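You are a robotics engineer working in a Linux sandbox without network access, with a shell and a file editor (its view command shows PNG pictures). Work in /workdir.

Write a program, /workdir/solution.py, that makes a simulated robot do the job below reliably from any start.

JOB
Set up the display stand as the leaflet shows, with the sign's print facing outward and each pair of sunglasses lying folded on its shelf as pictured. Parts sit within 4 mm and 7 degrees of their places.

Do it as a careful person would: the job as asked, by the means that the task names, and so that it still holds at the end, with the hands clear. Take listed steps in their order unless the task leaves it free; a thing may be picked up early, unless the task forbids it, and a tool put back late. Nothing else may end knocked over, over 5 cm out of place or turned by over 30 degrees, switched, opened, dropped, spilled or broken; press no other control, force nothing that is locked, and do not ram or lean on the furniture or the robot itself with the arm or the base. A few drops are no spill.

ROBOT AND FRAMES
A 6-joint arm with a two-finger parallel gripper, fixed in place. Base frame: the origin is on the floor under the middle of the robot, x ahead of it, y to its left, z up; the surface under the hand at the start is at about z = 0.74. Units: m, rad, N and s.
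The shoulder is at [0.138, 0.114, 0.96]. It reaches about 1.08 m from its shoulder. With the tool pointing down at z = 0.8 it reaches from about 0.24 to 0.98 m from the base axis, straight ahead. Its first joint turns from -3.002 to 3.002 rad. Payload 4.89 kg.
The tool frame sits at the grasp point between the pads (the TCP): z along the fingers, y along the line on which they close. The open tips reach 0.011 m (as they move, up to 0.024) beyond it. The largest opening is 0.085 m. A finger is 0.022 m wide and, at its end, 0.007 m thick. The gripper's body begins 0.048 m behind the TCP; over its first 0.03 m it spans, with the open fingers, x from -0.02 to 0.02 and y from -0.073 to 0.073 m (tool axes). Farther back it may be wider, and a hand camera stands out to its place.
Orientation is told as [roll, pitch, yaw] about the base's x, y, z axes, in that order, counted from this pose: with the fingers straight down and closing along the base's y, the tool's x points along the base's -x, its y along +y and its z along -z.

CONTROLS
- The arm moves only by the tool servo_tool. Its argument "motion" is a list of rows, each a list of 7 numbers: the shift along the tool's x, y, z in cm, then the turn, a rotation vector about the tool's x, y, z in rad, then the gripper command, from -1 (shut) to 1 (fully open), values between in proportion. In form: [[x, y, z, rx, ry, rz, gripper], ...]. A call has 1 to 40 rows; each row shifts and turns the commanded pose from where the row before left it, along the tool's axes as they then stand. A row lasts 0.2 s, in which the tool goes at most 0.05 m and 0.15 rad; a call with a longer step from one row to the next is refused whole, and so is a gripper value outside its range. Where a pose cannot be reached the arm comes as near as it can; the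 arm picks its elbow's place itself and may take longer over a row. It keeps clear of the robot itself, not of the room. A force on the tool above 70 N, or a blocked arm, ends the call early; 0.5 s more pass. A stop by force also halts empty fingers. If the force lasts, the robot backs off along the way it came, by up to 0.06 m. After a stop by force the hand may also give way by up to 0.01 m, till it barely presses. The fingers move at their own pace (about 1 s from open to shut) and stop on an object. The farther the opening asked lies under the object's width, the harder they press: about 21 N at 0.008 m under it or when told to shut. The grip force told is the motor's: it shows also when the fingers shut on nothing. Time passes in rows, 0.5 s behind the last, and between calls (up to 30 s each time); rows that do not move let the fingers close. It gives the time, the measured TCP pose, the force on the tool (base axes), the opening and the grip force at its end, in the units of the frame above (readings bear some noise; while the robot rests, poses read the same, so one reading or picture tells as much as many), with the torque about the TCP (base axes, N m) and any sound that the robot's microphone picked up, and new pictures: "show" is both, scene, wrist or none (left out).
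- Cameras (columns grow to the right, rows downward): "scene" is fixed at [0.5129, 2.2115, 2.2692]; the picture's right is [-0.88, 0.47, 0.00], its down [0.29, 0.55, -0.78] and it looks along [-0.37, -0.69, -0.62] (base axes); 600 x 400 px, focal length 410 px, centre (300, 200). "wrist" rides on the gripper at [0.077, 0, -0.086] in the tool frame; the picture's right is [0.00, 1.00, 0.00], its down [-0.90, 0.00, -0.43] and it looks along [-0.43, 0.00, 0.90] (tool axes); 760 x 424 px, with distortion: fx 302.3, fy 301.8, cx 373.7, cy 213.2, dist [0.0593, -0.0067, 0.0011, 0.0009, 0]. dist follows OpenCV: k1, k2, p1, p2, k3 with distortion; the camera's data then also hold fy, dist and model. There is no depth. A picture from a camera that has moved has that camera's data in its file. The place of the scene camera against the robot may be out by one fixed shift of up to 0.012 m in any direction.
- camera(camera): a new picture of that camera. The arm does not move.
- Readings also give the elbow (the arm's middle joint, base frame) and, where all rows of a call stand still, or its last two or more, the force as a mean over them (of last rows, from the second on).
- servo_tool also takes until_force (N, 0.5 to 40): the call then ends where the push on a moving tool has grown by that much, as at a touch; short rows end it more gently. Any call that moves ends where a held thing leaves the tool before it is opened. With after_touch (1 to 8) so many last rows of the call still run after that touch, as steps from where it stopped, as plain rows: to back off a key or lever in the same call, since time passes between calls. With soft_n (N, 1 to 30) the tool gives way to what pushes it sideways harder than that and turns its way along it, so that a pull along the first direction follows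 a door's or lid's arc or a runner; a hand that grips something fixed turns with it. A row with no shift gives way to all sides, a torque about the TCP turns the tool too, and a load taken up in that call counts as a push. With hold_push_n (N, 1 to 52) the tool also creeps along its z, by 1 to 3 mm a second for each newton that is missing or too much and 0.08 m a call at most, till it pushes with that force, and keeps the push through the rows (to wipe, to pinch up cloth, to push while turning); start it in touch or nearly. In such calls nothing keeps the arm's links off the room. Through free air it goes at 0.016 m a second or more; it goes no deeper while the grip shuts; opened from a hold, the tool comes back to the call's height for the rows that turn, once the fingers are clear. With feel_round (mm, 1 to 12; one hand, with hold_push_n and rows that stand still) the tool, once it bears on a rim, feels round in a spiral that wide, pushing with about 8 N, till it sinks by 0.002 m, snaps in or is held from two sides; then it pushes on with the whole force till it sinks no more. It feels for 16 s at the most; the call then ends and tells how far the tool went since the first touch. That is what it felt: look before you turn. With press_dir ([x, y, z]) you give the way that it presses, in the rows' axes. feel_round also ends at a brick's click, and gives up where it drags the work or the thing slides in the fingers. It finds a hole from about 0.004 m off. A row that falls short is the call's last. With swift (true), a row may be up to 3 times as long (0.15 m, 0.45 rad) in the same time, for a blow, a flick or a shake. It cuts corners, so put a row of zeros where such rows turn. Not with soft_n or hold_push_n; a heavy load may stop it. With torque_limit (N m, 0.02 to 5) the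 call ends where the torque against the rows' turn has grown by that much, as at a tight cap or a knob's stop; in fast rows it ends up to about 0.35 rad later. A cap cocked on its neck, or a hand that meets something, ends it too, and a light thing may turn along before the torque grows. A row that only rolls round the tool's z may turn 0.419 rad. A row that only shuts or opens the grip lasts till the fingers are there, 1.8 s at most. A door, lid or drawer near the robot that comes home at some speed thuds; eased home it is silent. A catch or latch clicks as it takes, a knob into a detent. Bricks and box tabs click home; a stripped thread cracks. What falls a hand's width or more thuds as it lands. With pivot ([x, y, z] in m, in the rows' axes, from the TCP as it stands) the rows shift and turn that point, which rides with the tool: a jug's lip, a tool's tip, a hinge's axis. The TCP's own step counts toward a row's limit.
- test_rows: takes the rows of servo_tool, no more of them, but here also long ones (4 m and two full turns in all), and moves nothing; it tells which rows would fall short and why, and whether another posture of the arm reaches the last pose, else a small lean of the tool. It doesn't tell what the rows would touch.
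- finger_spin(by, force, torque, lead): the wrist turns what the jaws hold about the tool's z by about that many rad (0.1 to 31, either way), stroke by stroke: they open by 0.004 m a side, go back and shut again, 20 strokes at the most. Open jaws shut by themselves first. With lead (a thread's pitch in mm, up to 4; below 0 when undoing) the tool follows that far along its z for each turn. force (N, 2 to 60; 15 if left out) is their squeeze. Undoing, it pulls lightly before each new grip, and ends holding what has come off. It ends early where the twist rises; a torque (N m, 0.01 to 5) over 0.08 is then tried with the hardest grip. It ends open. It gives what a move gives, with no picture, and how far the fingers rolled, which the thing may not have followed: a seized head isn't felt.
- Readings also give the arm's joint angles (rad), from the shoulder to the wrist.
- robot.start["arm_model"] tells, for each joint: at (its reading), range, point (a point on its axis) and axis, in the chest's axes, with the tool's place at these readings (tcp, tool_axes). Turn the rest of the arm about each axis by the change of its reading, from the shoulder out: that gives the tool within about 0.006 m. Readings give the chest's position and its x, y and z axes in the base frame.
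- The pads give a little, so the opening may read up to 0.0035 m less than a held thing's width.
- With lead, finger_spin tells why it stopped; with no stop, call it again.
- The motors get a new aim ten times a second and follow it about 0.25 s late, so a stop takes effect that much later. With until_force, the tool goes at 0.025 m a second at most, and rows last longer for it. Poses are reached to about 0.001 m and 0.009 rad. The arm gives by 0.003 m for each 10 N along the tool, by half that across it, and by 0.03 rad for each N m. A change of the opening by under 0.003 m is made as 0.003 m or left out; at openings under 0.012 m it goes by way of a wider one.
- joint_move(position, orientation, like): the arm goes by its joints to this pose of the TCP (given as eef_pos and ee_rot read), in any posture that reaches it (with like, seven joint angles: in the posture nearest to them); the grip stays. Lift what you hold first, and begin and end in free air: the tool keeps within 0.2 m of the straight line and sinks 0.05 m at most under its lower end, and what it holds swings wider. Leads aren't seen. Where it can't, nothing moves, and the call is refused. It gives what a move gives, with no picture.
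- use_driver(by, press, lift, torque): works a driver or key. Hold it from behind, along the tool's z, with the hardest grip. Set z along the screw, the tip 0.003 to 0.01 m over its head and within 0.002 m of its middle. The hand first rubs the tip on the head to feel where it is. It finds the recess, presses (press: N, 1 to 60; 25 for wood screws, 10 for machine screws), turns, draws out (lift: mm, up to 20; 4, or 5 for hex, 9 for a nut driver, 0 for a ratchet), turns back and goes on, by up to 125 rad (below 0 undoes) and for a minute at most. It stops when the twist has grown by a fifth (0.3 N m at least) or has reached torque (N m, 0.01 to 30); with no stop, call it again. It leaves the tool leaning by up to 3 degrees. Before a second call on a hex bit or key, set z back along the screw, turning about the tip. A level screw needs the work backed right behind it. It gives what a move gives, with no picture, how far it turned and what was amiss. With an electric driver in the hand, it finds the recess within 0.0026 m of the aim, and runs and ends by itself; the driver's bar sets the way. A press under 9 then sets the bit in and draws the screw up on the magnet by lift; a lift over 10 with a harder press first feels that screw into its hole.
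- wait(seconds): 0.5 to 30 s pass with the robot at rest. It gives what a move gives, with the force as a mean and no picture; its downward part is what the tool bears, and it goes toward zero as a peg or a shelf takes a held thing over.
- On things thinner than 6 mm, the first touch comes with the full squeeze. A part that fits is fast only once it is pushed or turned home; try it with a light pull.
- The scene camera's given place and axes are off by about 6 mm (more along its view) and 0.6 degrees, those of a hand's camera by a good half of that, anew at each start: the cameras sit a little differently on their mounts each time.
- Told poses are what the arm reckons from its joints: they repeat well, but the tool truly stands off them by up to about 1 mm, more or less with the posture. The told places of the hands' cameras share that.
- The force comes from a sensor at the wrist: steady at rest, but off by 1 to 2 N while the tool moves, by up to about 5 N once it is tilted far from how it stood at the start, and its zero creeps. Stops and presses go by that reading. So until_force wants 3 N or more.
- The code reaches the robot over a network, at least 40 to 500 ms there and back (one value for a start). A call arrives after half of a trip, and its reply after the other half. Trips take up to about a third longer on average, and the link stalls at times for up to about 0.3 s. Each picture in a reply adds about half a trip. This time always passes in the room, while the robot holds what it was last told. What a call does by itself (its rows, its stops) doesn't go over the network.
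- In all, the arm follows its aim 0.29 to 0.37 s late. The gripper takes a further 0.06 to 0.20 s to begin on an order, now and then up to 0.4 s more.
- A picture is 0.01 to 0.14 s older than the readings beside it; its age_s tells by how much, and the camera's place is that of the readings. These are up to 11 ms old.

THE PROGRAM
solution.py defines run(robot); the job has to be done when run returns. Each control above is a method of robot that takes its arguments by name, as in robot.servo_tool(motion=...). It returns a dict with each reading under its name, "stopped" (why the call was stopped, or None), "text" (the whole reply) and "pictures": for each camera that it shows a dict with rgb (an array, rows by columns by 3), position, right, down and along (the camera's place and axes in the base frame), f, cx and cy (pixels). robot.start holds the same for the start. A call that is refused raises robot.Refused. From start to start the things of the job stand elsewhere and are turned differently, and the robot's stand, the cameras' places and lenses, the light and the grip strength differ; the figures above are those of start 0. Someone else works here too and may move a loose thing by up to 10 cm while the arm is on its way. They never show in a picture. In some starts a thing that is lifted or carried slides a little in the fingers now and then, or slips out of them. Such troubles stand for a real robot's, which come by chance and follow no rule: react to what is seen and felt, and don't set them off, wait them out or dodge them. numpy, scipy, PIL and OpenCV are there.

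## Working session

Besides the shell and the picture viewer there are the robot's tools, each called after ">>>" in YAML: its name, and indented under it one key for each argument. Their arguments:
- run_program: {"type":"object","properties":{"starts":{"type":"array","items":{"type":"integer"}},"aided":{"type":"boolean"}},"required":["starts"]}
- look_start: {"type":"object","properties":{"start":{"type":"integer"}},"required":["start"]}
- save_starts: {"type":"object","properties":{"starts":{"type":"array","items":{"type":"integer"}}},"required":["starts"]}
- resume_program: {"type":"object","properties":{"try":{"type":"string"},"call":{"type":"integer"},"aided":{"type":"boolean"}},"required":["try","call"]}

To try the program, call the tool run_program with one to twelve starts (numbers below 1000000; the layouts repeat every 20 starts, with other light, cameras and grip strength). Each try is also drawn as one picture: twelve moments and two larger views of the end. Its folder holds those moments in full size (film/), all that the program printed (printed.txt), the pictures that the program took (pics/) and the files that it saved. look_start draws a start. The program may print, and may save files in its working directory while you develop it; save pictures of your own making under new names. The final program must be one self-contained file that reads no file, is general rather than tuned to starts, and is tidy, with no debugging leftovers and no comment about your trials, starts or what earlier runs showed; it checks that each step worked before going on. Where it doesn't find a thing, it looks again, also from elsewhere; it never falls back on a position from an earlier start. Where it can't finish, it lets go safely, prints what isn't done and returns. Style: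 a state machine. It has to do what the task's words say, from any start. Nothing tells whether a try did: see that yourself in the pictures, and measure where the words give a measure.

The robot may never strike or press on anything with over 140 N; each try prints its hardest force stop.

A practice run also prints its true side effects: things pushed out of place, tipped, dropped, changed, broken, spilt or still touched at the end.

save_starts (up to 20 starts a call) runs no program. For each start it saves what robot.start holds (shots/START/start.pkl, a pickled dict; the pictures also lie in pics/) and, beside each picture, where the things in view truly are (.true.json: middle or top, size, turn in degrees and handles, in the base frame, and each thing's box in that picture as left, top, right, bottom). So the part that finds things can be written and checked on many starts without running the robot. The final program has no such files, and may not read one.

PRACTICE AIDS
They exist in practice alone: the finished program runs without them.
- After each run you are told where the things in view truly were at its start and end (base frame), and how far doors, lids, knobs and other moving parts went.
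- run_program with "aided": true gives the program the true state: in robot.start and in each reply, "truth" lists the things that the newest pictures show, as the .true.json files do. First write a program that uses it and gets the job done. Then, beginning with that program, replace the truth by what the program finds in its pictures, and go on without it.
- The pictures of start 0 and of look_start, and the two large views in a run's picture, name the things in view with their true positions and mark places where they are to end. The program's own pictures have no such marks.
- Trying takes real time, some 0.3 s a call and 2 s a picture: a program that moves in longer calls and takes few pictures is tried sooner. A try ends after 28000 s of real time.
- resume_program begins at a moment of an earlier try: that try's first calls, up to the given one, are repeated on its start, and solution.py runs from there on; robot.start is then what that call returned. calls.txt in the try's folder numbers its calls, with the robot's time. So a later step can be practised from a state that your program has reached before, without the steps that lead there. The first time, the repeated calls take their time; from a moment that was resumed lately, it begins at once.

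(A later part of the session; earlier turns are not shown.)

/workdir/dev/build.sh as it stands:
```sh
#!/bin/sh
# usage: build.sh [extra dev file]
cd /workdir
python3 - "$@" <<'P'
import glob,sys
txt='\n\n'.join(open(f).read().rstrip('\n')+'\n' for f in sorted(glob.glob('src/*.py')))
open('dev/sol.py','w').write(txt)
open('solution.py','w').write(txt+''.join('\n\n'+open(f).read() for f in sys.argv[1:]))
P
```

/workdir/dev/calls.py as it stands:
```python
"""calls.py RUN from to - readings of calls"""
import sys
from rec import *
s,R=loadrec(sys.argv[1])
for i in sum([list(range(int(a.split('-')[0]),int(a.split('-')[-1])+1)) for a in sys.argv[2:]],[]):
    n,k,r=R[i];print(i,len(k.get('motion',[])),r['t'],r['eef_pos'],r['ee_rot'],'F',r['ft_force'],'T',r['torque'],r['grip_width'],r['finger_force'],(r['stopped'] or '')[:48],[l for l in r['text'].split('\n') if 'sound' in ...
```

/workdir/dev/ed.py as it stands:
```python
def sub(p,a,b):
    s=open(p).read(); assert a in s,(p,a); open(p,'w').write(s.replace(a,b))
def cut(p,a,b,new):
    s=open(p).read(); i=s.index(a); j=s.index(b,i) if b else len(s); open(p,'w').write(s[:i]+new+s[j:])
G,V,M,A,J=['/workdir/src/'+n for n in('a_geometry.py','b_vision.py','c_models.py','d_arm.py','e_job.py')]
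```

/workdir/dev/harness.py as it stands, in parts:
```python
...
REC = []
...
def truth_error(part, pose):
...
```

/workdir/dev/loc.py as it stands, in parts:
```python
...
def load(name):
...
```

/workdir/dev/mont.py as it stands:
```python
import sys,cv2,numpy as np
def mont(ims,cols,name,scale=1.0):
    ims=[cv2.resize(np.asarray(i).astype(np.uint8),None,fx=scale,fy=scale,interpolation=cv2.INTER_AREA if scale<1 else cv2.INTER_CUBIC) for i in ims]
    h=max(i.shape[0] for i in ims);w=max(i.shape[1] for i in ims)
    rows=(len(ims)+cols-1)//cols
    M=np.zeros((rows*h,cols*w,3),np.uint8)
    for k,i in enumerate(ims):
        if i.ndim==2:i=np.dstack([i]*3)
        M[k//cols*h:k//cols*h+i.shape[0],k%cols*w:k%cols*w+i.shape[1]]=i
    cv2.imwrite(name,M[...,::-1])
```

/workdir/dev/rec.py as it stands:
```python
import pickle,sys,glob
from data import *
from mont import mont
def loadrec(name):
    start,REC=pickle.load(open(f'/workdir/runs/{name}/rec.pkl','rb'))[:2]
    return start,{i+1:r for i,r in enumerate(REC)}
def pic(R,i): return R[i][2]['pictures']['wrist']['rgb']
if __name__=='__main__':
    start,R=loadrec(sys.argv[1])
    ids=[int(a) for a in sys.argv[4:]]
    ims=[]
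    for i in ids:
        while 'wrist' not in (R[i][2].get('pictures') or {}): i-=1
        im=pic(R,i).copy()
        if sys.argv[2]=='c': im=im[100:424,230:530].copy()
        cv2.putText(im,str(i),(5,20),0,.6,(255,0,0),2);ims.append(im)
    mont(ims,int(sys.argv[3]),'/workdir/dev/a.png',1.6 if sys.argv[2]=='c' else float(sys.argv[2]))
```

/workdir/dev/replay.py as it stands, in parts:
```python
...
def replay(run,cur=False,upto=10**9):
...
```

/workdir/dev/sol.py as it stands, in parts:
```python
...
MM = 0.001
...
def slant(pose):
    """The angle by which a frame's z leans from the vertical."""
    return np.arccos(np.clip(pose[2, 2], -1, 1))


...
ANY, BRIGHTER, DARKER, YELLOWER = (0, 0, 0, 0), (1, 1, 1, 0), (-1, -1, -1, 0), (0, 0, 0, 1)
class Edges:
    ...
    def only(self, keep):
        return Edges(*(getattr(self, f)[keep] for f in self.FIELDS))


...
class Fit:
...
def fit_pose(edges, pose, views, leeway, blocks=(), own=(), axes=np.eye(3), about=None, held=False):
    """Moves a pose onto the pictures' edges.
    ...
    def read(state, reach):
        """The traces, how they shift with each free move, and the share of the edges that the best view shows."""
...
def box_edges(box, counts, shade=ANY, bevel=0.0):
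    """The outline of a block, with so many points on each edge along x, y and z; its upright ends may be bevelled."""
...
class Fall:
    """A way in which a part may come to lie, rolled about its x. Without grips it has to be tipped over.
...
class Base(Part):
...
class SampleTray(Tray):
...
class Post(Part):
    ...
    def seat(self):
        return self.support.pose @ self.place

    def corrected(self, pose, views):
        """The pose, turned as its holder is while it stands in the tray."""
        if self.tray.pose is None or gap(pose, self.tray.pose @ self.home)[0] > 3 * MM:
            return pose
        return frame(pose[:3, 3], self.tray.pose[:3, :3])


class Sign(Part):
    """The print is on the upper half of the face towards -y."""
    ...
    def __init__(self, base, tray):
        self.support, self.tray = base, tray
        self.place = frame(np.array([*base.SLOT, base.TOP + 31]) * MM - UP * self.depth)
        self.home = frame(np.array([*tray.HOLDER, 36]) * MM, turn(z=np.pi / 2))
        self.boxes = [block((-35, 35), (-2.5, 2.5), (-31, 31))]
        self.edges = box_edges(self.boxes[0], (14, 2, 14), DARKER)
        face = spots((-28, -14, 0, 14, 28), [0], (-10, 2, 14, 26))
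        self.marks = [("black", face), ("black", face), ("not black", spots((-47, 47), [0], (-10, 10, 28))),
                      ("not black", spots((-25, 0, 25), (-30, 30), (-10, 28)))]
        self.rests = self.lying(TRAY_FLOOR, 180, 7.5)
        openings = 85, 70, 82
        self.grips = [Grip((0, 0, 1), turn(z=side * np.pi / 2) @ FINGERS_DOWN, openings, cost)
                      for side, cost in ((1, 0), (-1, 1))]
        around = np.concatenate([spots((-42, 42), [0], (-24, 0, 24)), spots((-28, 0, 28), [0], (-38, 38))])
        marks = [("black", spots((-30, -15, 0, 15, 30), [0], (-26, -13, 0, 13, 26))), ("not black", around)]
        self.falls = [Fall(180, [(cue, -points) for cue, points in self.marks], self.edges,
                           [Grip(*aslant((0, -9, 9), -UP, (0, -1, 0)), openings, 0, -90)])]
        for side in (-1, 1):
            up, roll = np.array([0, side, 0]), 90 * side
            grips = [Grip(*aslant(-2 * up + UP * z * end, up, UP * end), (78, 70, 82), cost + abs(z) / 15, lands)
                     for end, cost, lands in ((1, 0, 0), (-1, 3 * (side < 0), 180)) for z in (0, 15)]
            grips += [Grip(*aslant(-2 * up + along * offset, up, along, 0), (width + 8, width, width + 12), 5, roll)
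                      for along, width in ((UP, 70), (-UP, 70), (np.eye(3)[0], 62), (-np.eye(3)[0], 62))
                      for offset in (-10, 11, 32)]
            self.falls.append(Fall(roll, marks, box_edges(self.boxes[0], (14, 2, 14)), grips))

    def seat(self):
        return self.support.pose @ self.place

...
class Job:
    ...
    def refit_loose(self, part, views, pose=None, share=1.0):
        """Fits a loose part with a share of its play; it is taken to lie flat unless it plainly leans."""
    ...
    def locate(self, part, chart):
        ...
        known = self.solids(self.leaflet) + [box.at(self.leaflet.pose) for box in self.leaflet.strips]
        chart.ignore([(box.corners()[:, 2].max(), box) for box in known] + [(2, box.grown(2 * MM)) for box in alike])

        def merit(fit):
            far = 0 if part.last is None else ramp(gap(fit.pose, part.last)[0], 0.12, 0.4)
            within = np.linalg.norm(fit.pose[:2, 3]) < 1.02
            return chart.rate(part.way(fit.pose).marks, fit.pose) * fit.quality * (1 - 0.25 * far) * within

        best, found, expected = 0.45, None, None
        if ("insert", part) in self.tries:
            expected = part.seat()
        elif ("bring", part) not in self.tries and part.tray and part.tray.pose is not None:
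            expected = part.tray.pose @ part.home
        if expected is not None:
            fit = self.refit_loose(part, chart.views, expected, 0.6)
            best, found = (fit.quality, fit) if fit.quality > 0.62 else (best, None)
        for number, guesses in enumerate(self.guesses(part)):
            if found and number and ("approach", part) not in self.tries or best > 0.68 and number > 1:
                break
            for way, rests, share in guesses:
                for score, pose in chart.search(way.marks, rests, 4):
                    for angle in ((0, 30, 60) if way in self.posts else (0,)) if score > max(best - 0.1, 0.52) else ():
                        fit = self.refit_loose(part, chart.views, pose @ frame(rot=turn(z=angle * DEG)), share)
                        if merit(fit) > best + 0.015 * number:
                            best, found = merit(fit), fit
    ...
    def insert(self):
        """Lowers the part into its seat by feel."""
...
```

```bash
cd /workdir && cat dev/replay.py; cat dev/t_bench.py
```

```text
"""replay.py RUN [call:tag ...]  - replays the recorded replies through the run's own solution (or the current with CUR=1), draws fits"""
import sys,os,pickle,importlib.util,numpy as np,cv2
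from mont import mont
class Fake:
    class Refused(Exception): pass
    def __init__(s,start,REC): s.start,s.REC,s.i=start,REC,0
    def __getattr__(s,name):
        def call(**kw):
            if s.i>=len(s.REC): raise StopIteration
            n,k,r=s.REC[s.i]
            if n!=name or ('show' in k)!=('show' in kw): print('DIVERGED at',s.i+1);raise StopIteration
            s.i+=1;return r
        return call
def replay(run,cur=False,upto=10**9):
    path='/workdir/solution.py' if cur else f'/workdir/runs/{run}/solution.py'
    sp=importlib.util.spec_from_file_location('S',path);S=importlib.util.module_from_spec(sp);sp.loader.exec_module(S)
    start,REC=pickle.load(open(f'/workdir/runs/{run}/rec.pkl','rb'))[:2]
    np.set_printoptions(suppress=True)
    fits={};cap=[]
    fp,nt=S.fit_pose,S.note
    def fit_pose(edges,pose,views,leeway,blocks=(),own=(),**kw):
        f=fp(edges,pose,views,leeway,blocks,own,**kw);f.args=(edges,pose,list(views),leeway,list(blocks)+[b.at(f.pose) for b in own],kw);return f
    def note(tag,part,fit=None,*a,**kw):
        nt(tag,part,fit,*a,**kw)
        if fit is not None and hasattr(fit,'args'): cap.append((len(S.REC),tag.strip(),part,fit))
    S.fit_pose,S.note=fit_pose,note
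    job=S.Job(S.Tap(Fake(start,REC[:upto])))
    try: job.run()
    except StopIteration: pass
    S.fit_pose=fp
    return S,job,cap
def overlay(S,edges,pose,v,blocks,scale=2,img=None):
    if img is None: img=cv2.resize(v.img,None,fx=scale,fy=scale,interpolation=cv2.INTER_CUBIC).clip(0,255).astype(np.uint8)
    t=S.Trace(v,edges,pose,blocks,5)
    if t.count:
        for p,h in zip(t.pixels,t.hits()):
            cv2.circle(img,tuple(np.rint(((p+.5)*scale-.5)*8).astype(int).tolist()),12,(0,255,0) if h else (255,0,0),-1,cv2.LINE_AA,3)
    return img
if __name__=='__main__':
    want=[a.split(':') for a in sys.argv[2:]]
    S,job,cap=replay(sys.argv[1],os.environ.get('CUR'),max([int(w[0]) for w in want]) if want else 10**9)
    if not want: print('\n'.join(S.LOG))
    ims=[];sc=float(os.environ.get('SC',1.25))
    for n,tag in want:
        for c in cap:
            if c[0]==int(n) and c[1]==tag:
                e,p,views,l,b,kw=c[3].args
                im=overlay(S,e,c[3].pose,views[-1],b,sc)
                if os.environ.get("CROP"): x0,x1,y0,y1=(220,540,0,424) if os.environ["CROP"]=="1" else map(int,os.environ["CROP"].split(","));im=im[int(y0*sc):int(y1*sc),int(x0*sc):int(x1*sc)].copy()
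                cv2.putText(im,f'{n} {tag} q{c[3].quality:.2f}',(5,20),0,.6,(255,0,0),2);ims.append(im)
    if ims: mont(ims,int(os.environ.get('COLS',2)),'/workdir/dev/a.png')
"""re-fits the recorded fits of aided runs with the current code; prints error statistics old vs new"""
from replay import *
import types,re,collections,time
N=types.ModuleType('N');exec(open('/workdir/dev/sol.py').read(),N.__dict__)
b=N.Base();sh=N.Shelf(N.Post(b,N.PostTray(),'short',50))
D=collections.defaultdict(list)
def err(s):
    m=re.search(r'E\[([^\]]*)\] (\S+) t(\d+)',s)
    return None if not m or int(m[3])>30 else np.abs([float(x) for x in m[1].split()]).max()
for run in sys.argv[1:]:
    S,job,cap=replay(run,False,220);RR=job.arm.robot.robot.REC;t=time.time()
    for n,tag,part,fit in cap:
        kind=type(part).__name__
        if tag in('base?','wide') or 'Tray' in kind: continue
        e,p,views,l,bl,kw=fit.args;S.REC[:]=RR[:n]
        f=N.fit_pose(sh.edges if kind=='Shelf' and p[2,2]>.9 else e,p,views,l,bl,**kw)
        a,c,z=(S.truth_error(part,x) for x in(fit.pose,f.pose,p));ea,ec=err(a),err(c)
        if ea is None or err(z)>max(5,3*l[0]): continue
        D[kind,tag].append((ea,ec,fit.quality,f.quality))
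        if ec>2.3 and f.quality>.5 or ec>ea+.8: print(run,n,tag,part.name[:9],'start %.1f old q%.2f'%(err(z),fit.quality),a,'| new q%.2f'%f.quality,c)
    del S,job,cap,RR
for k,v in sorted(D.items()):
    v=np.array(v);print(k,len(v),'err %.2f -> %.2f  max %.1f -> %.1f  q %.2f -> %.2f  qmin %.2f -> %.2f'%(*v[:,:2].mean(0),*v[:,:2].max(0),*v[:,2:].mean(0),*v[:,2:].min(0)))
```

```bash
cd /workdir && SC=2.2 CROP=1 COLS=3 python3 dev/replay.py 026_start32 101:held 103:held 103:wide && python3 dev/calls.py 026_start32 102-111
```

```text
102 30 224.3 [0.5527, -0.3131, 0.8435] [0.005, -0.007, 1.028] F [-0.5, 0.0, 0.1] T [-0.03, -0.05, 0.02] 0.0699 43.3  []
103 1 225.3 [0.5527, -0.3131, 0.8435] [0.005, -0.007, 1.028] F [-0.6, 0.1, 0.2] T [-0.04, -0.06, 0.03] 0.0699 43.2  []
104 17 228.8 [0.553, -0.3133, 0.8174] [0.004, -0.007, 1.028] F [0.9, -0.2, 1.0] T [-0.02, 0.07, 0.01] 0.0699 43.2 stopped in row 14: the force on the tool changed []
105 1 229.7 [0.5529, -0.3133, 0.8174] [0.005, -0.007, 1.028] F [0.4, -0.1, 0.9] T [-0.04, 0.03, 0.01] 0.0699 42.9  []
106 2 230.9 [0.5531, -0.3132, 0.8209] [0.005, -0.007, 1.028] F [-0.2, 0.1, -0.5] T [-0.03, 0.0, 0.0] 0.0699 43.2  []
107 4 232.5 [0.5459, -0.3241, 0.8216] [0.005, 0.073, 1.028] F [0.1, 0.8, -0.1] T [-0.16, 0.03, 0.03] 0.0699 43.0  []
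108 19 236.2 [0.5459, -0.3245, 0.8032] [0.0, 0.068, 1.019] F [1.5, -0.3, 0.6] T [-0.05, 0.1, 0.0] 0.0699 43.0 stopped in row 16: the force on the tool changed []
109 8 237.7 [0.5459, -0.3245, 0.8031] [0.0, 0.068, 1.019] F [1.1, -0.7, 0.2] T [0.14, -0.03, -0.04] 0.0699 42.5 stopped in row 5: the force on the tool changed  []
110 1 239.0 [0.546, -0.3244, 0.8031] [0.003, 0.077, 1.02] F [0.8, -0.1, -0.1] T [-0.02, 0.12, 0.0] 0.0829 0.1  []
111 8 241.4 [0.5459, -0.3242, 0.8879] [0.002, 0.077, 1.02] F [0.3, 0.1, -0.5] T [-0.04, 0.05, 0.01] 0.0829 0.1  []
```

View /workdir/dev/a.png

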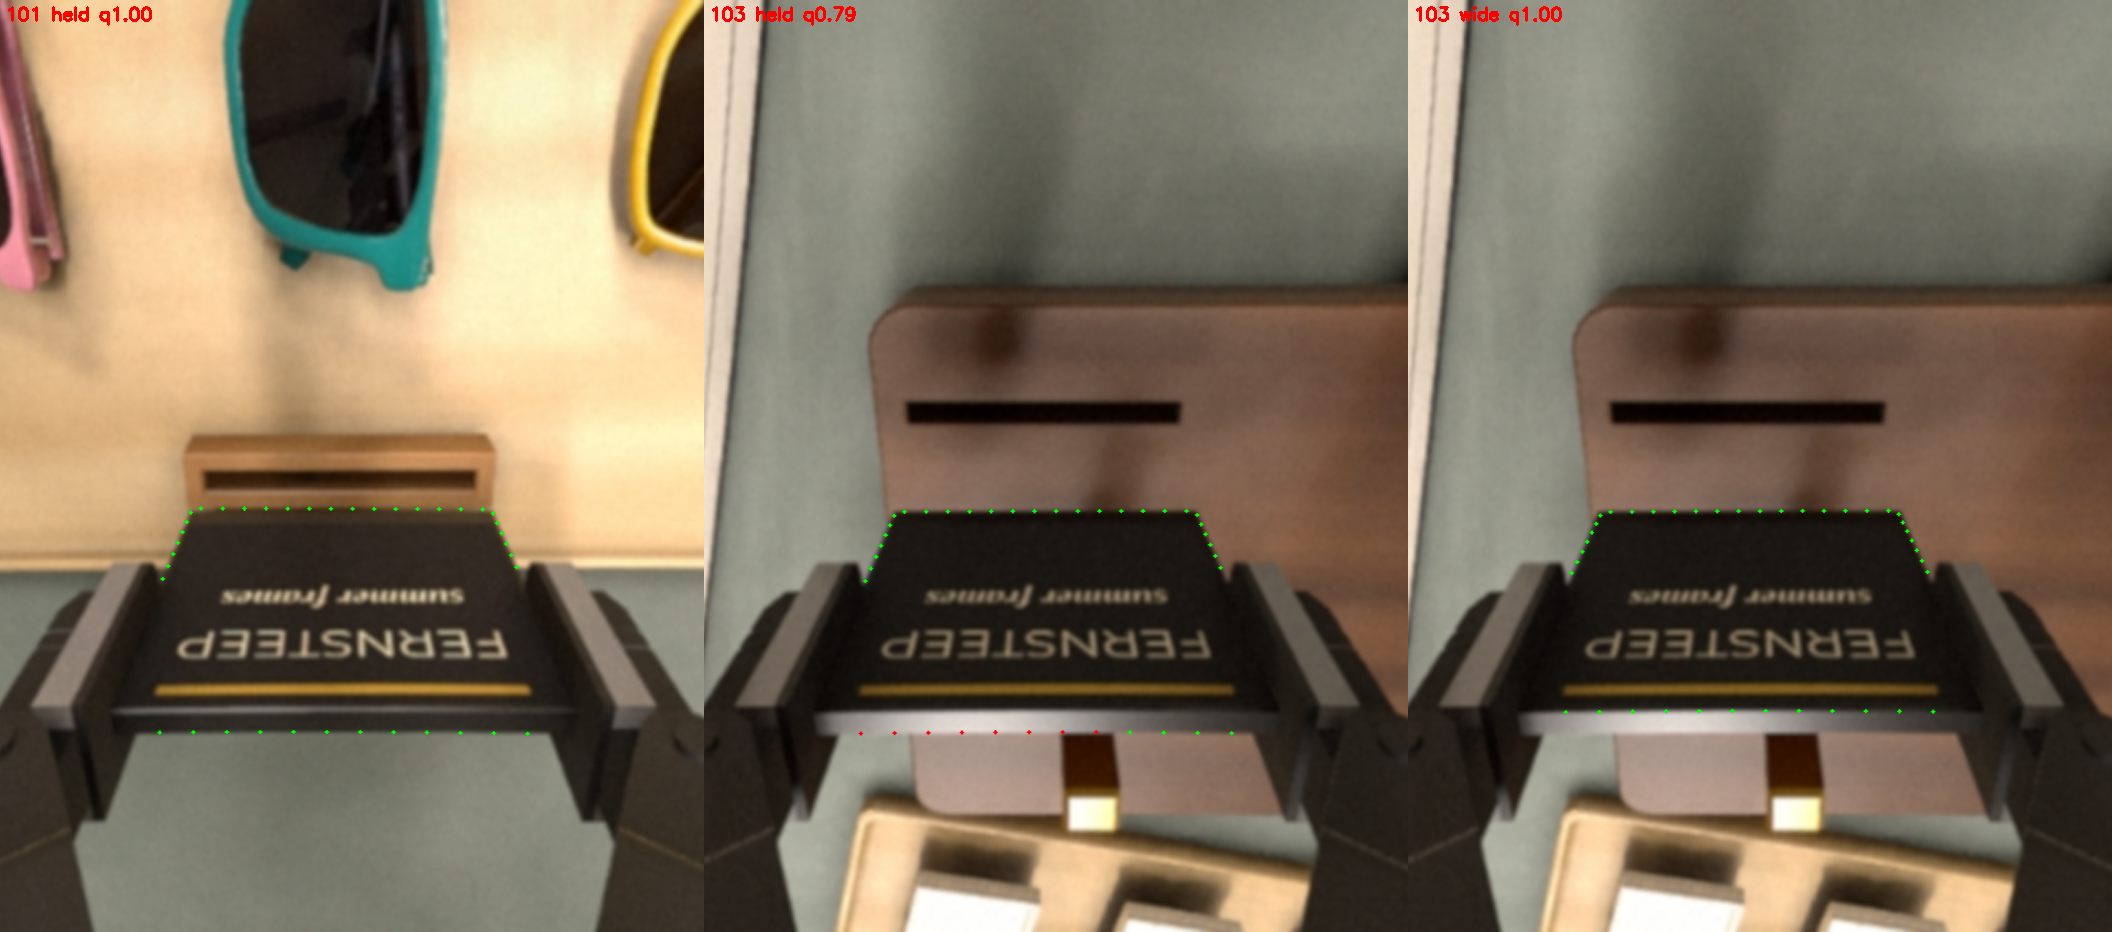

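```bash
cd /workdir && python3 - <<'P'
import sys; sys.path.insert(0,'dev')
from ed import *
sub(M,"""        self.edges = box_edges(self.boxes[0], (14, 2, 14), DARKER)
""","""        dark, glossy = (box_edges(self.boxes[0], (14, 2, 14), shade) for shade in (DARKER, ANY))
        top = dark.points[:, 2] > 30 * MM
        self.edges = dark.only(~top) + glossy.only(top)
""")
sub(M,"Fall(roll, marks, box_edges(self.boxes[0], (14, 2, 14)), grips)","Fall(roll, marks, glossy, grips)")
sub(M,"self.tray.pose @ self.home)[0] > 3 * MM:","self.tray.pose @ self.home)[0] > 8 * MM:")
sub(J,"""        best, found, expected = 0.45, None, None
        if ("insert", part) in self.tries:
            expected = part.seat()
        elif ("bring", part) not in self.tries and part.tray and part.tray.pose is not None:
            expected = part.tray.pose @ part.home
        if expected is not None:
            fit = self.refit_loose(part, chart.views, expected, 0.6)
            best, found = (fit.quality, fit) if fit.quality > 0.62 else (best, None)
""","""        best, found, expected = 0.45, None, []
        if ("insert", part) in self.tries:
            expected = [(part.seat(), 0.62)]
        elif ("bring", part) not in self.tries and part.tray and part.tray.pose is not None:
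            expected = [(part.tray.pose @ part.home, 0.5)]
        for pose, proof in expected:
            fit = self.refit_loose(part, chart.views, pose, 0.6)
            best, found = (max(fit.quality, 0.62), fit) if fit.quality > proof else (best, None)
""")
P
cat > dev/t_sign.py <<'P'
from replay import *
import types,re,collections,time
N=types.ModuleType('N');exec(open('/workdir/dev/sol.py').read(),N.__dict__)
sg=N.Sign(N.Base(),N.SampleTray())
for run in sys.argv[1:]:
    S,job,cap=replay(run,False,116);RR=job.arm.robot.robot.REC
    for n,tag,part,fit in cap:
        if type(part).__name__!='Sign': continue
        e,p,views,l,bl,kw=fit.args;S.REC[:]=RR[:n]
        f=N.fit_pose(sg.edges,p,views,l,bl,**kw)
        a,c=(S.truth_error(part,x) for x in(fit.pose,f.pose))
        print(run[-2:],n,'%-8s'%tag,'q%.2f %-30s sl%.1f'%(fit.quality,a,S.slant(fit.pose)/S.DEG),'| q%.2f %-30s sl%.1f'%(f.quality,c,S.slant(f.pose)/S.DEG))
P
dev/build.sh dev/harness.py; for r in 31 32 33 35 36 38; do python3 dev/t_sign.py 026_start$r; done
```

```text
31 27 found    q0.98  E[ 0.4 -1.3 -0.2] -0 t0       sl0.0 | q0.98  E[ 0.5 -1.3 -0.2] -0 t0       sl0.0
31 93 near     q0.97  E[ 1.  -0.7 -1.5] 1 t0        sl0.0 | q0.94  E[ 1.  -0.7 -1.4] 1 t0        sl0.0
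31 95 near     q0.91  E[ 0.3 -0.8 -1.6] 0 t0        sl0.0 | q0.89  E[ 0.4 -0.8 -1.6] 0 t0        sl0.0
31 97 between  q0.93  E[ 0.2 -1.  -1.2] 0 t0        sl0.0 | q0.93  E[ 0.2 -1.  -1.2] 0 t0        sl0.0
31 101 held     q0.90  E[-0.2  0.1 -2.3] 0 t0        sl1.1 | q0.90  E[-0.2  0.1 -2.3] 0 t0        sl1.1
31 104 held     q1.00  E[-0.1 -0.8 -0.1] 0 t1        sl2.1 | q1.00  E[-0.1 -0.8 -0.1] 0 t1        sl2.1
31 106 touch    q0.79  E[-0.7  0.1 -0.9] 0 t1        sl1.6 | q0.82  E[-0.7  0.1 -0.9] 0 t1        sl1.6
31 112 placed   q1.00  E[-0.4  0.1 -1.6] 1 t0        sl0.4 | q1.00  E[-0.4  0.1 -1.6] 1 t0        sl0.4
32 27 found    q0.84  E[-1.5  0.1 -0.3] 0 t0        sl0.0 | q0.94  E[-1.5 -0.3 -0. ] 0 t0        sl0.0
32 93 near     q1.00  E[ 0.3  0.9 -1.3] 1 t0        sl0.0 | q1.00  E[ 0.4  0.9 -1.3] 1 t0        sl0.0
32 95 near     q0.87  E[-1.6  0.2  1. ] 0 t0        sl0.0 | q0.87  E[-1.5  0.2  1. ] 0 t0        sl0.0
32 97 between  q0.90  E[-1.6  0.2  1.1] 0 t0        sl0.0 | q0.90  E[-1.6  0.2  1.1] 0 t0        sl0.0
32 101 held     q1.00  E[-1.5  0.5  0.8] -0 t0       sl0.1 | q1.00  E[-1.5  0.5  0.8] -0 t0       sl0.1
32 103 held     q0.79  E[0.2 1.1 1.8] 0 t0           sl1.2 | q0.97  E[0.2 1.1 1.8] 0 t0           sl1.1
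32 103 wide     q1.00  E[ 0.3  0.5 -0.2] 0 t0        sl4.3 | q0.97  E[0.2 1.1 1.8] 0 t0           sl1.1
32 105 touch    q0.92  E[ 0.4 -0.2  0.5] -0 t0       sl4.5 | q0.92  E[ 0.4 -0.2  0.5] -0 t0       sl4.5
32 112 placed   q0.87  E[0.3 0.9 1.3] 1 t0           sl0.4 | q0.97  E[0.1 1.  1.1] 0 t0           sl0.3
33 27 found    q0.96  E[-0.7 -0.2  0. ] -0 t0       sl0.0 | q0.96  E[-0.7 -0.2  0. ] -0 t0       sl0.0
33 95 near     q0.91  E[ 0.6  0.2 -1.2] 1 t0        sl0.0 | q0.91  E[ 0.6  0.2 -1.1] 1 t0        sl0.0
33 97 near     q0.89  E[-0.4 -0.1 -0.7] 0 t0        sl0.0 | q0.89  E[-0.4 -0.1 -0.7] 0 t0        sl0.0
33 99 between  q0.92  E[-0.3 -0.1 -0.4] 0 t0        sl0.0 | q0.92  E[-0.3 -0.1 -0.4] 0 t0        sl0.0
33 103 held     q0.95  E[ 0.4  0.3 -0.5] -0 t0       sl0.6 | q0.95  E[ 0.4  0.3 -0.5] -0 t0       sl0.6
33 105 held     q0.95  E[-0.1 -0.8  1. ] -0 t1       sl0.4 | q1.00  E[-0.1 -0.8  1. ] -0 t1       sl0.4
33 107 touch    q0.95  E[-0.4 -0.4  0.2] -0 t1       sl0.2 | q1.00  E[-0.4 -0.4  0.2] -0 t1       sl0.2
33 113 placed   q0.75  E[-0.3 -0.1 -0.1] 0 t0        sl0.7 | q0.94  E[-0.2 -0.1 -0.4] 1 t0        sl0.6
35 27 found    q0.87  E[ 0.3  1.7 -1.1] 2 t0        sl0.0 | q0.85  E[ 0.4  0.7 -0.5] 0 t0        sl0.0
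35 93 near     q1.00  E[ 1.3  1.1 -2.1] 1 t0        sl0.0 | q1.00  E[ 1.3  1.1 -2.1] 1 t0        sl0.0
35 95 near     q0.91  E[ 0.3  0.6 -0.7] 0 t0        sl0.0 | q0.91  E[ 0.3  0.6 -0.7] 0 t0        sl0.0
35 97 between  q0.93  E[ 0.   0.5 -0.3] 0 t0        sl0.0 | q0.93  E[ 0.   0.5 -0.3] 0 t0        sl0.0
35 101 held     q0.97  E[ 0.6 -0.   0.3] 0 t0        sl0.4 | q0.97  E[ 0.6 -0.   0.3] 0 t0        sl0.4
35 103 held     q0.79  E[-0.2 -0.4  0.2] -0 t0       sl0.6 | q1.00  E[-0.2 -0.4  0.2] -0 t0       sl0.6
35 103 wide     q0.97  E[-0.2 -1.1 -1.8] -0 t0       sl3.6 | q1.00  E[-0.2 -0.5  0.3] -0 t0       sl0.6
35 105 touch    q0.90  E[-0.2 -0.9 -0.6] -0 t0       sl4.1 | q0.90  E[-0.2 -0.9 -0.6] -0 t0       sl4.1
35 112 placed   q0.94  E[-0.7 -0.3 -0. ] -0 t0       sl0.3 | q0.97  E[-0.7 -0.3 -0.1] -0 t0       sl0.3
36 27 found    q0.92  E[ 0.6 -0.6  0.4] -1 t0       sl0.0 | q0.92  E[ 0.6 -0.6  0.4] -1 t0       sl0.0
36 94 near     q0.81  E[ 1.1 -0.3 -0.5] 1 t0        sl0.0 | q0.81  E[ 1.2 -0.3 -0.5] 1 t0        sl0.0
36 96 near     q0.89  E[ 0.2 -0.5 -0.1] -0 t0       sl0.0 | q0.89  E[ 0.2 -0.5 -0.1] -0 t0       sl0.0
36 98 between  q0.91  E[ 0.2 -0.5  0.2] -0 t0       sl0.0 | q0.91  E[ 0.2 -0.5  0.2] -0 t0       sl0.0
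36 102 held     q1.00  E[-0.7 -0.3  1. ] 0 t0        sl1.0 | q1.00  E[-0.7 -0.3  1. ] 0 t0        sl1.0
36 104 held     q0.97  E[-0.6  0.   0.9] -0 t1       sl0.7 | q1.00  E[-0.6  0.   0.9] -0 t1       sl0.7
36 106 touch    q0.97  E[0.3 0.  1. ] -0 t1          sl0.5 | q1.00  E[0.3 0.  1. ] -0 t1          sl0.5
36 112 placed   q1.00  E[-0.3  0.4  0.2] -1 t0       sl0.8 | q1.00  E[-0.3  0.4  0.2] -0 t0       sl0.8
38 27 found    q0.88  E[ 0.5 -0.7 -0.6] -1 t0       sl0.0 | q0.94  E[ 0.6 -0.8 -0.5] -1 t0       sl0.0
38 93 near     q0.94  E[ 1.2 -0.1 -1.7] 0 t0        sl0.0 | q0.91  E[ 1.1 -0.1 -1.7] 0 t0        sl0.0
38 95 near     q0.89  E[ 0.1 -0.6 -0.7] -0 t0       sl0.0 | q0.91  E[ 0.1 -0.6 -0.7] -0 t0       sl0.0
38 97 between  q0.94  E[ 0.  -0.7 -0.3] -0 t0       sl0.0 | q0.93  E[ 0.  -0.7 -0.3] -0 t0       sl0.0
38 101 held     q0.97  E[-0.8 -0.2 -0.4] -1 t0       sl0.3 | q0.97  E[-0.8 -0.2 -0.4] -1 t0       sl0.3
38 103 held     q0.97  E[-0.9  0.1  0. ] -0 t0       sl0.9 | q1.00  E[-0.9  0.1  0. ] -0 t0       sl0.9
38 105 touch    q0.85  E[-0.7 -0.4  0.2] -1 t0       sl0.7 | q0.87  E[-0.7 -0.4  0.2] -1 t0       sl0.7
38 111 placed   q1.00  E[-0.1 -0.5 -0.7] 0 t0        sl0.5 | q1.00  E[-0.1 -0.5 -0.7] 0 t0        sl0.5
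```

```bash
cd /workdir && cp -r src src_v026 && cat dev/loc.py dev/state.py dev/rs.sh dev/resume.py dev/drop.py dev/cfg.py dev/st_pics.py; ls dev/states
```

```text
"""loc.py STATE.. - runs the current search and plan on a saved seek; draws the fit"""
import sys,os,pickle,time,numpy as np,cv2
from replay import overlay
from mont import mont
import types
S=types.ModuleType('S')
exec(open('/workdir/dev/sol.py').read()+open('/workdir/dev/harness.py').read()+open('/workdir/dev/resume.py').read(),S.__dict__)
np.set_printoptions(suppress=True,precision=3)
class R: pass
def load(name):
    st=pickle.load(open(f'/workdir/dev/states/{name}.pkl','rb'))
    r=R();r.start=st['pics'][-1];job=S.Job(r);S.restore(job,st)
    views=[S.View(job.arm.camera,p) for p in st['pics']]
    T={}
    for p in st['pics']:
        for t in p.get('truth') or []: T[t['name'],tuple(np.round(t['centre'],2))]=t
    S.REC[:]=[('',{},{'truth':list(T.values())})]
    return job,views,st
if __name__=='__main__':
    ims=[]
    for name in sys.argv[1:]:
        job,views,st=load(name);part=job.part;S.LOG.clear()
        spot=np.array([*part.pose[:2,3],S.BASE_TOP]);part.put(None);t=time.time()
        if os.environ.get('V'):
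            rl=job.refit_loose
            def show(p,v,pose=None,share=1):
                f=rl(p,v,pose,share)
                if pose is not None: print('   fit',f.pose[:3,3],'up',f.pose[2,:3],'q%.2f s%.2f'%(f.quality,f.shown),S.truth_error(p,f.pose))
                return f
            job.refit_loose=show
            se=S.Chart.search
            def search(c,*a):
                r=se(c,*a);print('  search',[(round(s,2),p[:3,3].round(3).tolist()) for s,p in r]);return r
            S.Chart.search=search
        job.take_stock(S.Chart(views,spot,0.16,3*S.MM))
        print(name,part.name,'%.0fs'%(time.time()-t),' | '.join(l[14:] for l in S.LOG if 'found' in l) or 'NOT FOUND')
        if part.pose is not None:
            t=time.time();c,g,_=job.plan(part,part.pose);print('    plan %.1f'%c,g and (g.lands,g.opening,'tilt %.0f'%(180-S.slant(part.pose@g.pose)/S.DEG)),'%.1fs'%(time.time()-t))
            for v in views[1::2]:
                u=v.project(part.pose[:3,3]);sc=1.8
                im=overlay(S,part.way(part.pose).edges,part.pose,v,[],sc);im=cv2.copyMakeBorder(im,200,200,200,200,0);x,y=np.clip((u*sc).astype(int),0,[int(760*sc),int(424*sc)])
                ims.append(im[y+40:y+360,x+40:x+360].copy())
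    if ims: mont(ims[:18],6,'/workdir/dev/a.png')
"""state.py RUN - saves the job's state at each LOST of a run to dev/states/RUN_call.pkl (with the views of the seek that follows)"""
import sys,os,pickle,importlib.util,numpy as np
from replay import Fake
def dump(run,only):
    sp=importlib.util.spec_from_file_location('S',f'/workdir/runs/{run}/solution.py');S=importlib.util.module_from_spec(sp);sp.loader.exec_module(S)
    start,REC=pickle.load(open(f'/workdir/runs/{run}/rec.pkl','rb'))[:2]
    job=S.Job(S.Tap(Fake(start,REC)));lost=S.Job.seek
    def hook(self):
        n=len(S.REC)
        if only and n not in only: return lost(self)
        things=[self.base,self.leaflet]+self.trays+self.parts+getattr(self,'skipped',[])
        pics=[r for _,k,r in REC[n:n+14] if 'show' in k][:4]
        st=dict(mount=self.arm.camera.mount,cast=self.arm.camera.cast,clearings=self.clearings,part=self.part.name,
            things={t.name:(t.last if t is self.part else t.pose,t.holder is self.base) for t in things},skipped=[p.name for p in getattr(self,'skipped',[])],pics=pics,command=self.arm.command)
        pickle.dump(st,open(f'/workdir/dev/states/{run}_{n}.pkl','wb'));print(run,n,self.part.name)
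        return lost(self)
    S.Job.seek=hook
    try: job.run()
    except StopIteration: pass
os.makedirs('/workdir/dev/states',exist_ok=True)
for r in sys.argv[1:]: dump(r.split(':')[0],[int(x) for x in r.split(':')[1].split(',')] if ':' in r else None)
#!/bin/sh
# usage: rs.sh STATE - builds the resume variant
cd /workdir; echo "STATE = '/workdir/dev/states/$1.pkl'" > dev/cfg_state.py; dev/build.sh dev/harness.py dev/cfg_state.py dev/resume.py
# dev only: takes up the job from a saved state and ends when that part is placed
def restore(job, st):
    job.arm.camera.mount, job.arm.camera.cast, job.clearings = st['mount'], st['cast'], st['clearings']
    for t in [job.base, job.leaflet] + job.trays + job.parts:
        pose, mounted = st['things'][t.name]
        t.last = frame([9, 9, 9]) if t in job.parts else None
        t.put(pose, job.base if mounted else None)
    places, room = job.clearings
    middles = [t.pose[:2, 3] for t in [job.base] + job.parts if t.pose is not None and t.name != st['part']]
    job.arm.keep_within([places[room > 0.012, :2]], middles + [np.zeros(2)], 0.29)
    job.part = next(p for p in job.parts if p.name == st['part'])
    job.arm.command = st['command']
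    job.tries['approach', job.part] = 1

class Job(Job):
    def run(self):
        restore(self, pickle.load(open(STATE, 'rb')))
        target, state = self.part, self.seek
        self.parts.remove(target); self.parts.insert(0, target)
        LOG.append('  0 calibrated')
        while state and target.holder is not self.base:
            if state == self.give_up:
                LOG.append('%3d GAVE UP' % len(REC))
                break
            state = state()
# dev only: lets parts fall on the way to the stand, to practise the recovery
_Job, _call = Job, Tap.__getattr__
ARMED = []
def _getattr(self, name):
    call = _call(self, name)
    def dropping(**kw):
        if ARMED and name == 'servo_tool' and len(kw['motion']) > 5:
            share, width = ARMED.pop()
            k = max(1, int(share * (len(kw['motion']) - 2)))
            g = min(1.0, 2 * (width + 0.012) / MAX_OPENING - 1)
            rows = kw['motion'][:k] + [r[:6] + [g] for r in kw['motion'][k:k + 2]]
            call(motion=rows)
            call(motion=[[0] * 6 + [g]] * 2)
            r = dict(call(motion=[[0] * 6 + [-1]]))
            LOG.append('%3d DROP       at row %d of %d %s' % (len(REC), k, len(kw['motion']), r['eef_pos']))
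            r['stopped'] = 'dropped'
            return r
        return call(**kw)
    return dropping
Tap.__getattr__ = _getattr

class Job(_Job):
    def __init__(self, robot):
        super().__init__(robot)
        self.rng = np.random.default_rng(SEED + int(abs(robot.start['eef_pos'][0]) * 1e4))
        self.skipped = []
    def solids(self, *but):
        return super().solids(*but) + [b for p in self.skipped if p not in but for b in p.solids()]
    def bring(self):
        kind = type(self.part).__name__
        if self.may_try('drop', 1) and self.rng.random() < CHANCE.get(kind, 0):
            ARMED.append((self.rng.uniform(*SHARE), self.grip.width))
        return super().bring()
    def give_up(self):
        LOG.append('%3d GAVE UP    %s %s' % (len(REC), self.part and self.part.name, {k[0]: v for k, v in self.tries.items() if k[1] is self.part}))
        if self.held():
            self.set_down()
        if self.part is None:
            return None
        out = [p for p in self.parts if self.part in (p, p.support, p.support and p.support.support)]
        self.skipped += out
        for name in ('parts', 'posts', 'shelves', 'glasses'):
            setattr(self, name, [p for p in getattr(self, name) if p not in out])
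        return self.choose
    def may_try(self, step, limit):
        return super().may_try(step, min(limit, CAP.get(step, 99)))
SEED = 1
CHANCE = dict(Post=0, Sign=0, Shelf=0.5, Glasses=1)
SHARE = (0.1, 0.9)
CAP = dict(seek=6, approach=8, survey=1)
"""st_pics.py KEY STATE.. - the four seek views round the true place of a thing"""
import sys;from loc import *
ims=[]
for name in sys.argv[1:]:
    job,views,st=load(name);key=job.part.name
    T=[t for t in S.REC[0][2]['truth'] if key in t['name']]
    print(name,[(t['name'][-9:],t['centre'],t.get('yaw'),t.get('tilt')) for t in T])
    c=np.array([t for t in T if t['name']==key][0]['centre']) if T else job.part.pose[:3,3]
    for v in views:
        u=v.project(c);sc=2
        im=cv2.resize(v.img,None,fx=sc,fy=sc,interpolation=cv2.INTER_CUBIC).clip(0,255).astype(np.uint8);im=cv2.copyMakeBorder(im,200,200,200,200,0);x,y=np.clip((u*sc).astype(int),0,[int(760*sc),int(424*sc)])
        ims.append(im[y+20:y+380,x+20:x+380].copy())
mont(ims,4,'/workdir/dev/b.png')
017_start1_178.pkl
017_start1_224.pkl
017_start1_289.pkl
017_start1_331.pkl
017_start1_373.pkl
017_start1_41.pkl
017_start1_411.pkl
017_start1_86.pkl
023_start12_130.pkl
023_start12_172.pkl
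023_start12_200.pkl
023_start12_260.pkl
023_start12_310.pkl
023_start12_348.pkl
023_start12_386.pkl
023_start15_180.pkl
023_start15_271.pkl
023_start15_313.pkl
023_start4_125.pkl
023_start4_206.pkl
023_start4_237.pkl
023_start4_293.pkl
023_start4_362.pkl
024_start22_160.pkl
```

```bash
cd /workdir && python3 dev/st_pics.py 023_start12_348 023_start15_180 && python3 dev/loc.py 023_start12_348 023_start15_180
```

```text
023_start12_348 [('unglasses', [0.559, -0.403, 0.762], -146.0, 92), ('outer arm', [0.543, -0.393, 0.753], None, None), ('inner arm', [0.558, -0.388, 0.752], None, None)]
023_start15_180 [('unglasses', [0.292, -0.438, 0.76], -46.0, 83), ('inner arm', [0.283, -0.442, 0.749], None, None), ('outer arm', [0.284, -0.45, 0.749], None, None)]
023_start12_348 teal sunglasses 4s NOT FOUND
023_start15_180 yellow sunglasses 3s  yellow su q0.62 s1.00 at [ 0.292 -0.439  0.759] yaw -45.4 E[ 0.1  0.6 -0.7] 1 t83 merit 0.48 slant 85
    plan 5.1 (-97, np.float64(0.02), 'tilt 24') 0.0s
```

View /workdir/dev/b.png

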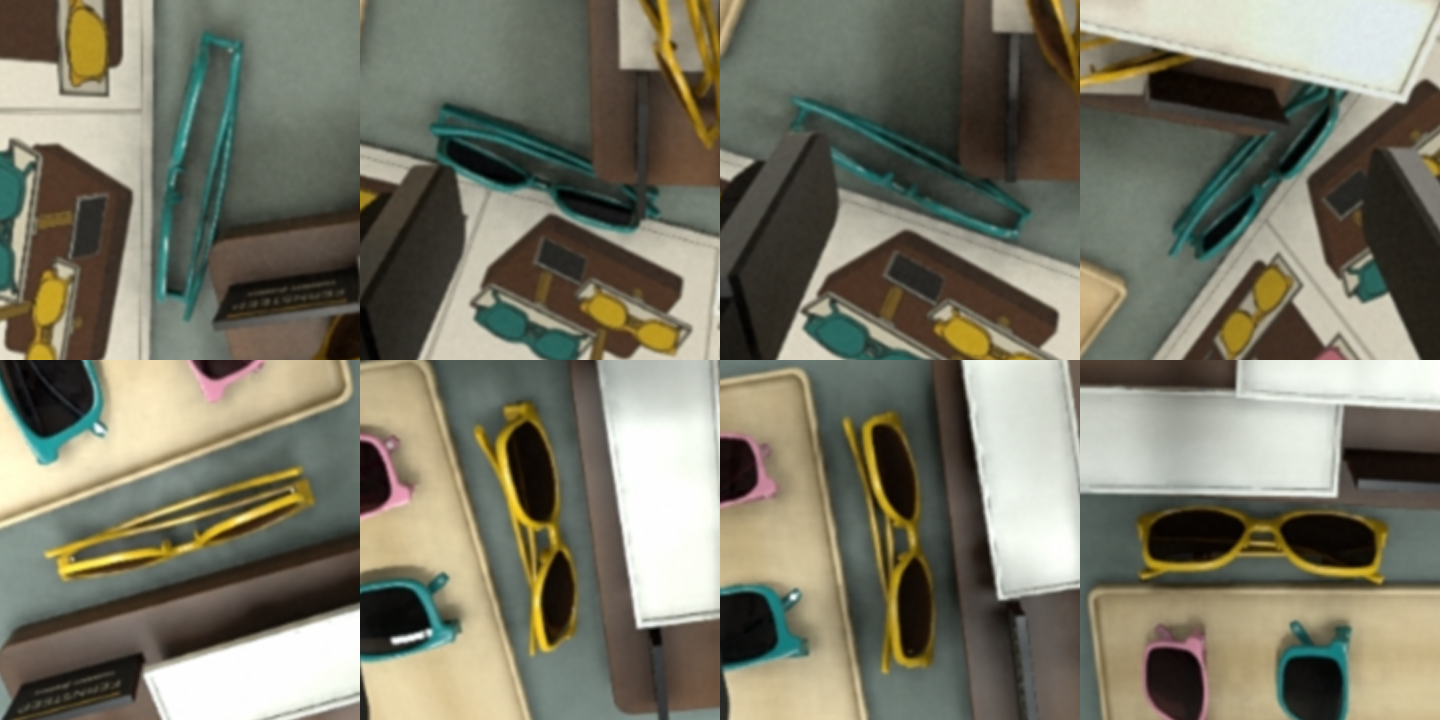

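```bash
cd /workdir && (python3 dev/loc.py 017_start1_41 017_start1_86 017_start1_178 017_start1_224 017_start1_289 017_start1_331 017_start1_373 017_start1_411 024_start22_160 023_start15_271 023_start15_313 > /tmp/l1.txt & python3 dev/loc.py 023_start12_130 023_start12_172 023_start12_200 023_start12_260 023_start12_310 023_start12_386 023_start4_125 023_start4_206 023_start4_237 023_start4_293 023_start4_362 > /tmp/l2.txt; wait); cat /tmp/l1.txt /tmp/l2.txt | cut -c1-210
```

```text
017_start1_41 short post 1s  short pos q0.83 s0.50 at [ 0.698 -0.021  0.77 ] yaw 38.7 E[0.4 1.1 0.1] -4 t0 merit 0.70 slant 0
    plan 0.2 (None, np.float64(0.044), 'tilt 0') 0.1s
017_start1_86 medium post 3s  medium po q0.94 s0.60 at [ 0.704 -0.059  0.77 ] yaw 135.6 E[ 1.2  0.2 -0.2] 8 t90 merit 0.69 slant 90
    plan 2.6 (0, np.float64(0.034), 'tilt 50') 0.2s
017_start1_178 tall post 2s  tall post q0.88 s0.77 at [ 0.527 -0.308  0.828] yaw 43.6 E[-0.2  1.1 -0.5] 8 t0 merit 0.72 slant 0
    plan 0.0 (None, np.float64(0.044), 'tilt 0') 0.0s
017_start1_224 sign 3s  sign     q0.98 s0.84 at [ 0.246 -0.485  0.749] yaw 87.3 E[0.6 0.2 0.2] 0 t87 merit 0.69 slant 86
    plan 6.9 (90, np.float64(0.078), 'tilt 4') 0.1s
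017_start1_289 shelf for the short post 1s  sh-short  q0.99 s1.00 at [ 0.635 -0.059  0.757] yaw 44.0 E[0.5 0.5 0.7] -0 t0 merit 0.89 slant 0
    plan 4.2 (0, np.float64(0.062), 'tilt 0') 0.3s
017_start1_331 shelf for the tall post 2s  sh-tall p q0.90 s1.00 at [ 0.677 -0.199  0.756] yaw -15.6 E[-1.   1.3  0.2] 0 t12 merit 0.80 slant 12
    plan 1.0 (None, np.float64(0.056), 'tilt 12') 0.1s
017_start1_373 yellow sunglasses 2s  yellow su q0.99 s0.70 at [ 0.588 -0.413  0.744] yaw -113.1 E[-0.8  1.1  0.4] -0 t161 merit 0.74 slant 155
    plan 35.6 (161, np.float64(0.058), 'tilt 6') 0.0s
017_start1_411 pink sunglasses 1s  pink sung q0.99 s1.00 at [ 0.262 -0.408  0.763] yaw -159.4 E[-1.1 -1.1  0.2] -0 t1 merit 0.88 slant 0
    plan 1.1 (None, np.float64(0.06), 'tilt 0') 0.0s
024_start22_160 shelf for the tall post 3s  sh-tall p q0.93 s1.00 at [ 0.583 -0.117  0.779] yaw -157.4 E[-0.5  0.1  0.1] -0 t0 merit 0.77 slant 0
    plan 4.3 (0, np.float64(0.062), 'tilt 0') 0.3s
023_start15_271 teal sunglasses 5s  teal sung q1.00 s1.00 at [ 0.27  -0.547  0.764] yaw 129.8 E[-0.2 -0.3 -0.8] -0 t0 merit 0.85 slant 0
    plan 0.7 (None, np.float64(0.06), 'tilt 0') 0.1s
023_start15_313 pink sunglasses 3s  yellow su q0.63 s1.00 at [ 0.298 -0.435  0.762] yaw -48.1 E[-0.8 -1.7 -0.4] -0 t83 merit 0.47 slant 81 |  pink sung q1.00 s1.00 at [ 0.192 -0.476  0.765] yaw -114.7 E[-0.4  0
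    plan 0.1 (None, np.float64(0.06), 'tilt 6') 0.0s
023_start12_130 shelf for the short post 3s  sh-short  q0.90 s1.00 at [ 0.49  -0.232  0.779] yaw 162.7 E[ 0.  -0.4 -0.2] -0 t180 merit 0.78 slant 180
    plan 1.7 (0, np.float64(0.062), 'tilt 50') 0.0s
023_start12_172 shelf for the medium post 3s  sh-medium q0.92 s1.00 at [ 0.641 -0.119  0.761] yaw -155.0 E[-1.2  0.6 -0.1] 0 t12 merit 0.74 slant 12
    plan 2.9 (None, np.float64(0.056), 'tilt 12') 0.3s
023_start12_200 shelf for the medium post 2s  sh-medium q0.96 s1.00 at [ 0.622 -0.271  0.78 ] yaw 128.6 E[ 0.1 -0.1  1.2] 1 t0 merit 0.81 slant 6
    plan 0.1 (None, np.float64(0.066), 'tilt 6') 0.0s
023_start12_260 yellow sunglasses 2s  yellow su q1.00 s1.00 at [ 0.43  -0.385  0.762] yaw -92.3 E[ 0.5  0.5 -0.4] -0 t21 merit 0.79 slant 22
    plan 6.3 (0, np.float64(0.049), 'tilt 22') 0.3s
023_start12_310 yellow sunglasses 4s NOT FOUND
023_start12_386 pink sunglasses 7s  pink sung q0.93 s0.72 at [ 0.352 -0.312  0.751] yaw -107.5 E[0.2 0.4 1.1] 1 t155 merit 0.66 slant 151
    plan 12.4 (0, np.float64(0.058), 'tilt 44') 0.1s
023_start4_125 shelf for the short post 2s  sh-short  q1.00 s1.00 at [ 0.647 -0.109  0.757] yaw 43.5 E[0.1 0.3 0.9] -0 t0 merit 0.87 slant 0
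    plan 4.2 (None, np.float64(0.066), 'tilt 0') 0.3s
023_start4_206 shelf for the medium post 2s  sh-medium q0.99 s1.00 at [ 0.663 -0.11   0.757] yaw 36.4 E[0.1 0.4 0.9] 0 t0 merit 0.92 slant 0
    plan 0.9 (None, np.float64(0.066), 'tilt 0') 0.2s
023_start4_237 shelf for the medium post 4s NOT FOUND
023_start4_293 yellow sunglasses 2s  yellow su q0.92 s0.70 at [ 0.558 -0.42   0.744] yaw 50.2 E[0.1 1.2 0.2] 0 t161 merit 0.69 slant 161
    plan 44.3 (161, np.float64(0.058), 'tilt 0') 0.1s
023_start4_362 pink sunglasses 1s  pink sung q0.98 s0.98 at [ 0.359 -0.359  0.766] yaw 136.4 E[-0.2  0.2  0.2] 0 t10 merit 0.89 slant 9
    plan 1.1 (None, np.float64(0.06), 'tilt 9') 0.0s
```

```bash
cd /workdir && python3 dev/st_pics.py 017_start1_373 023_start4_293 023_start12_310 2>&1 | cut -c1-300; python3 - <<'P'
import sys; sys.path.insert(0,'dev')
from loc import *
job,views,st=load('023_start4_237')
print([(t['name'],t['centre'],t.get('tilt')) for t in S.REC[0][2]['truth'] if 'shelf' in t['name']], job.part.pose[:3,3])
P
```

```text
017_start1_373 [('unglasses', [0.589, -0.414, 0.744], -113.0, 161), ('outer arm', [0.583, -0.416, 0.762], None, None), ('inner arm', [0.584, -0.409, 0.758], None, None)]
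023_start4_293 [('unglasses', [0.557, -0.419, 0.744], 50.0, 161), ('outer arm', [0.563, -0.419, 0.762], None, None), ('inner arm', [0.56, -0.426, 0.758], None, None)]
023_start12_310 [('unglasses', [0.467, -0.279, 0.817], -27.0, 48), ('inner arm', [0.471, -0.265, 0.818], None, None), ('outer arm', [0.477, -0.264, 0.812], None, None)]
[('white display shelf', [0.574, -0.024, 0.756], 0), ('white display shelf', [0.567, -0.276, 0.794], 0), ('white display shelf', [0.472, -0.221, 0.833], 58)] [ 0.464 -0.206  0.832]
```

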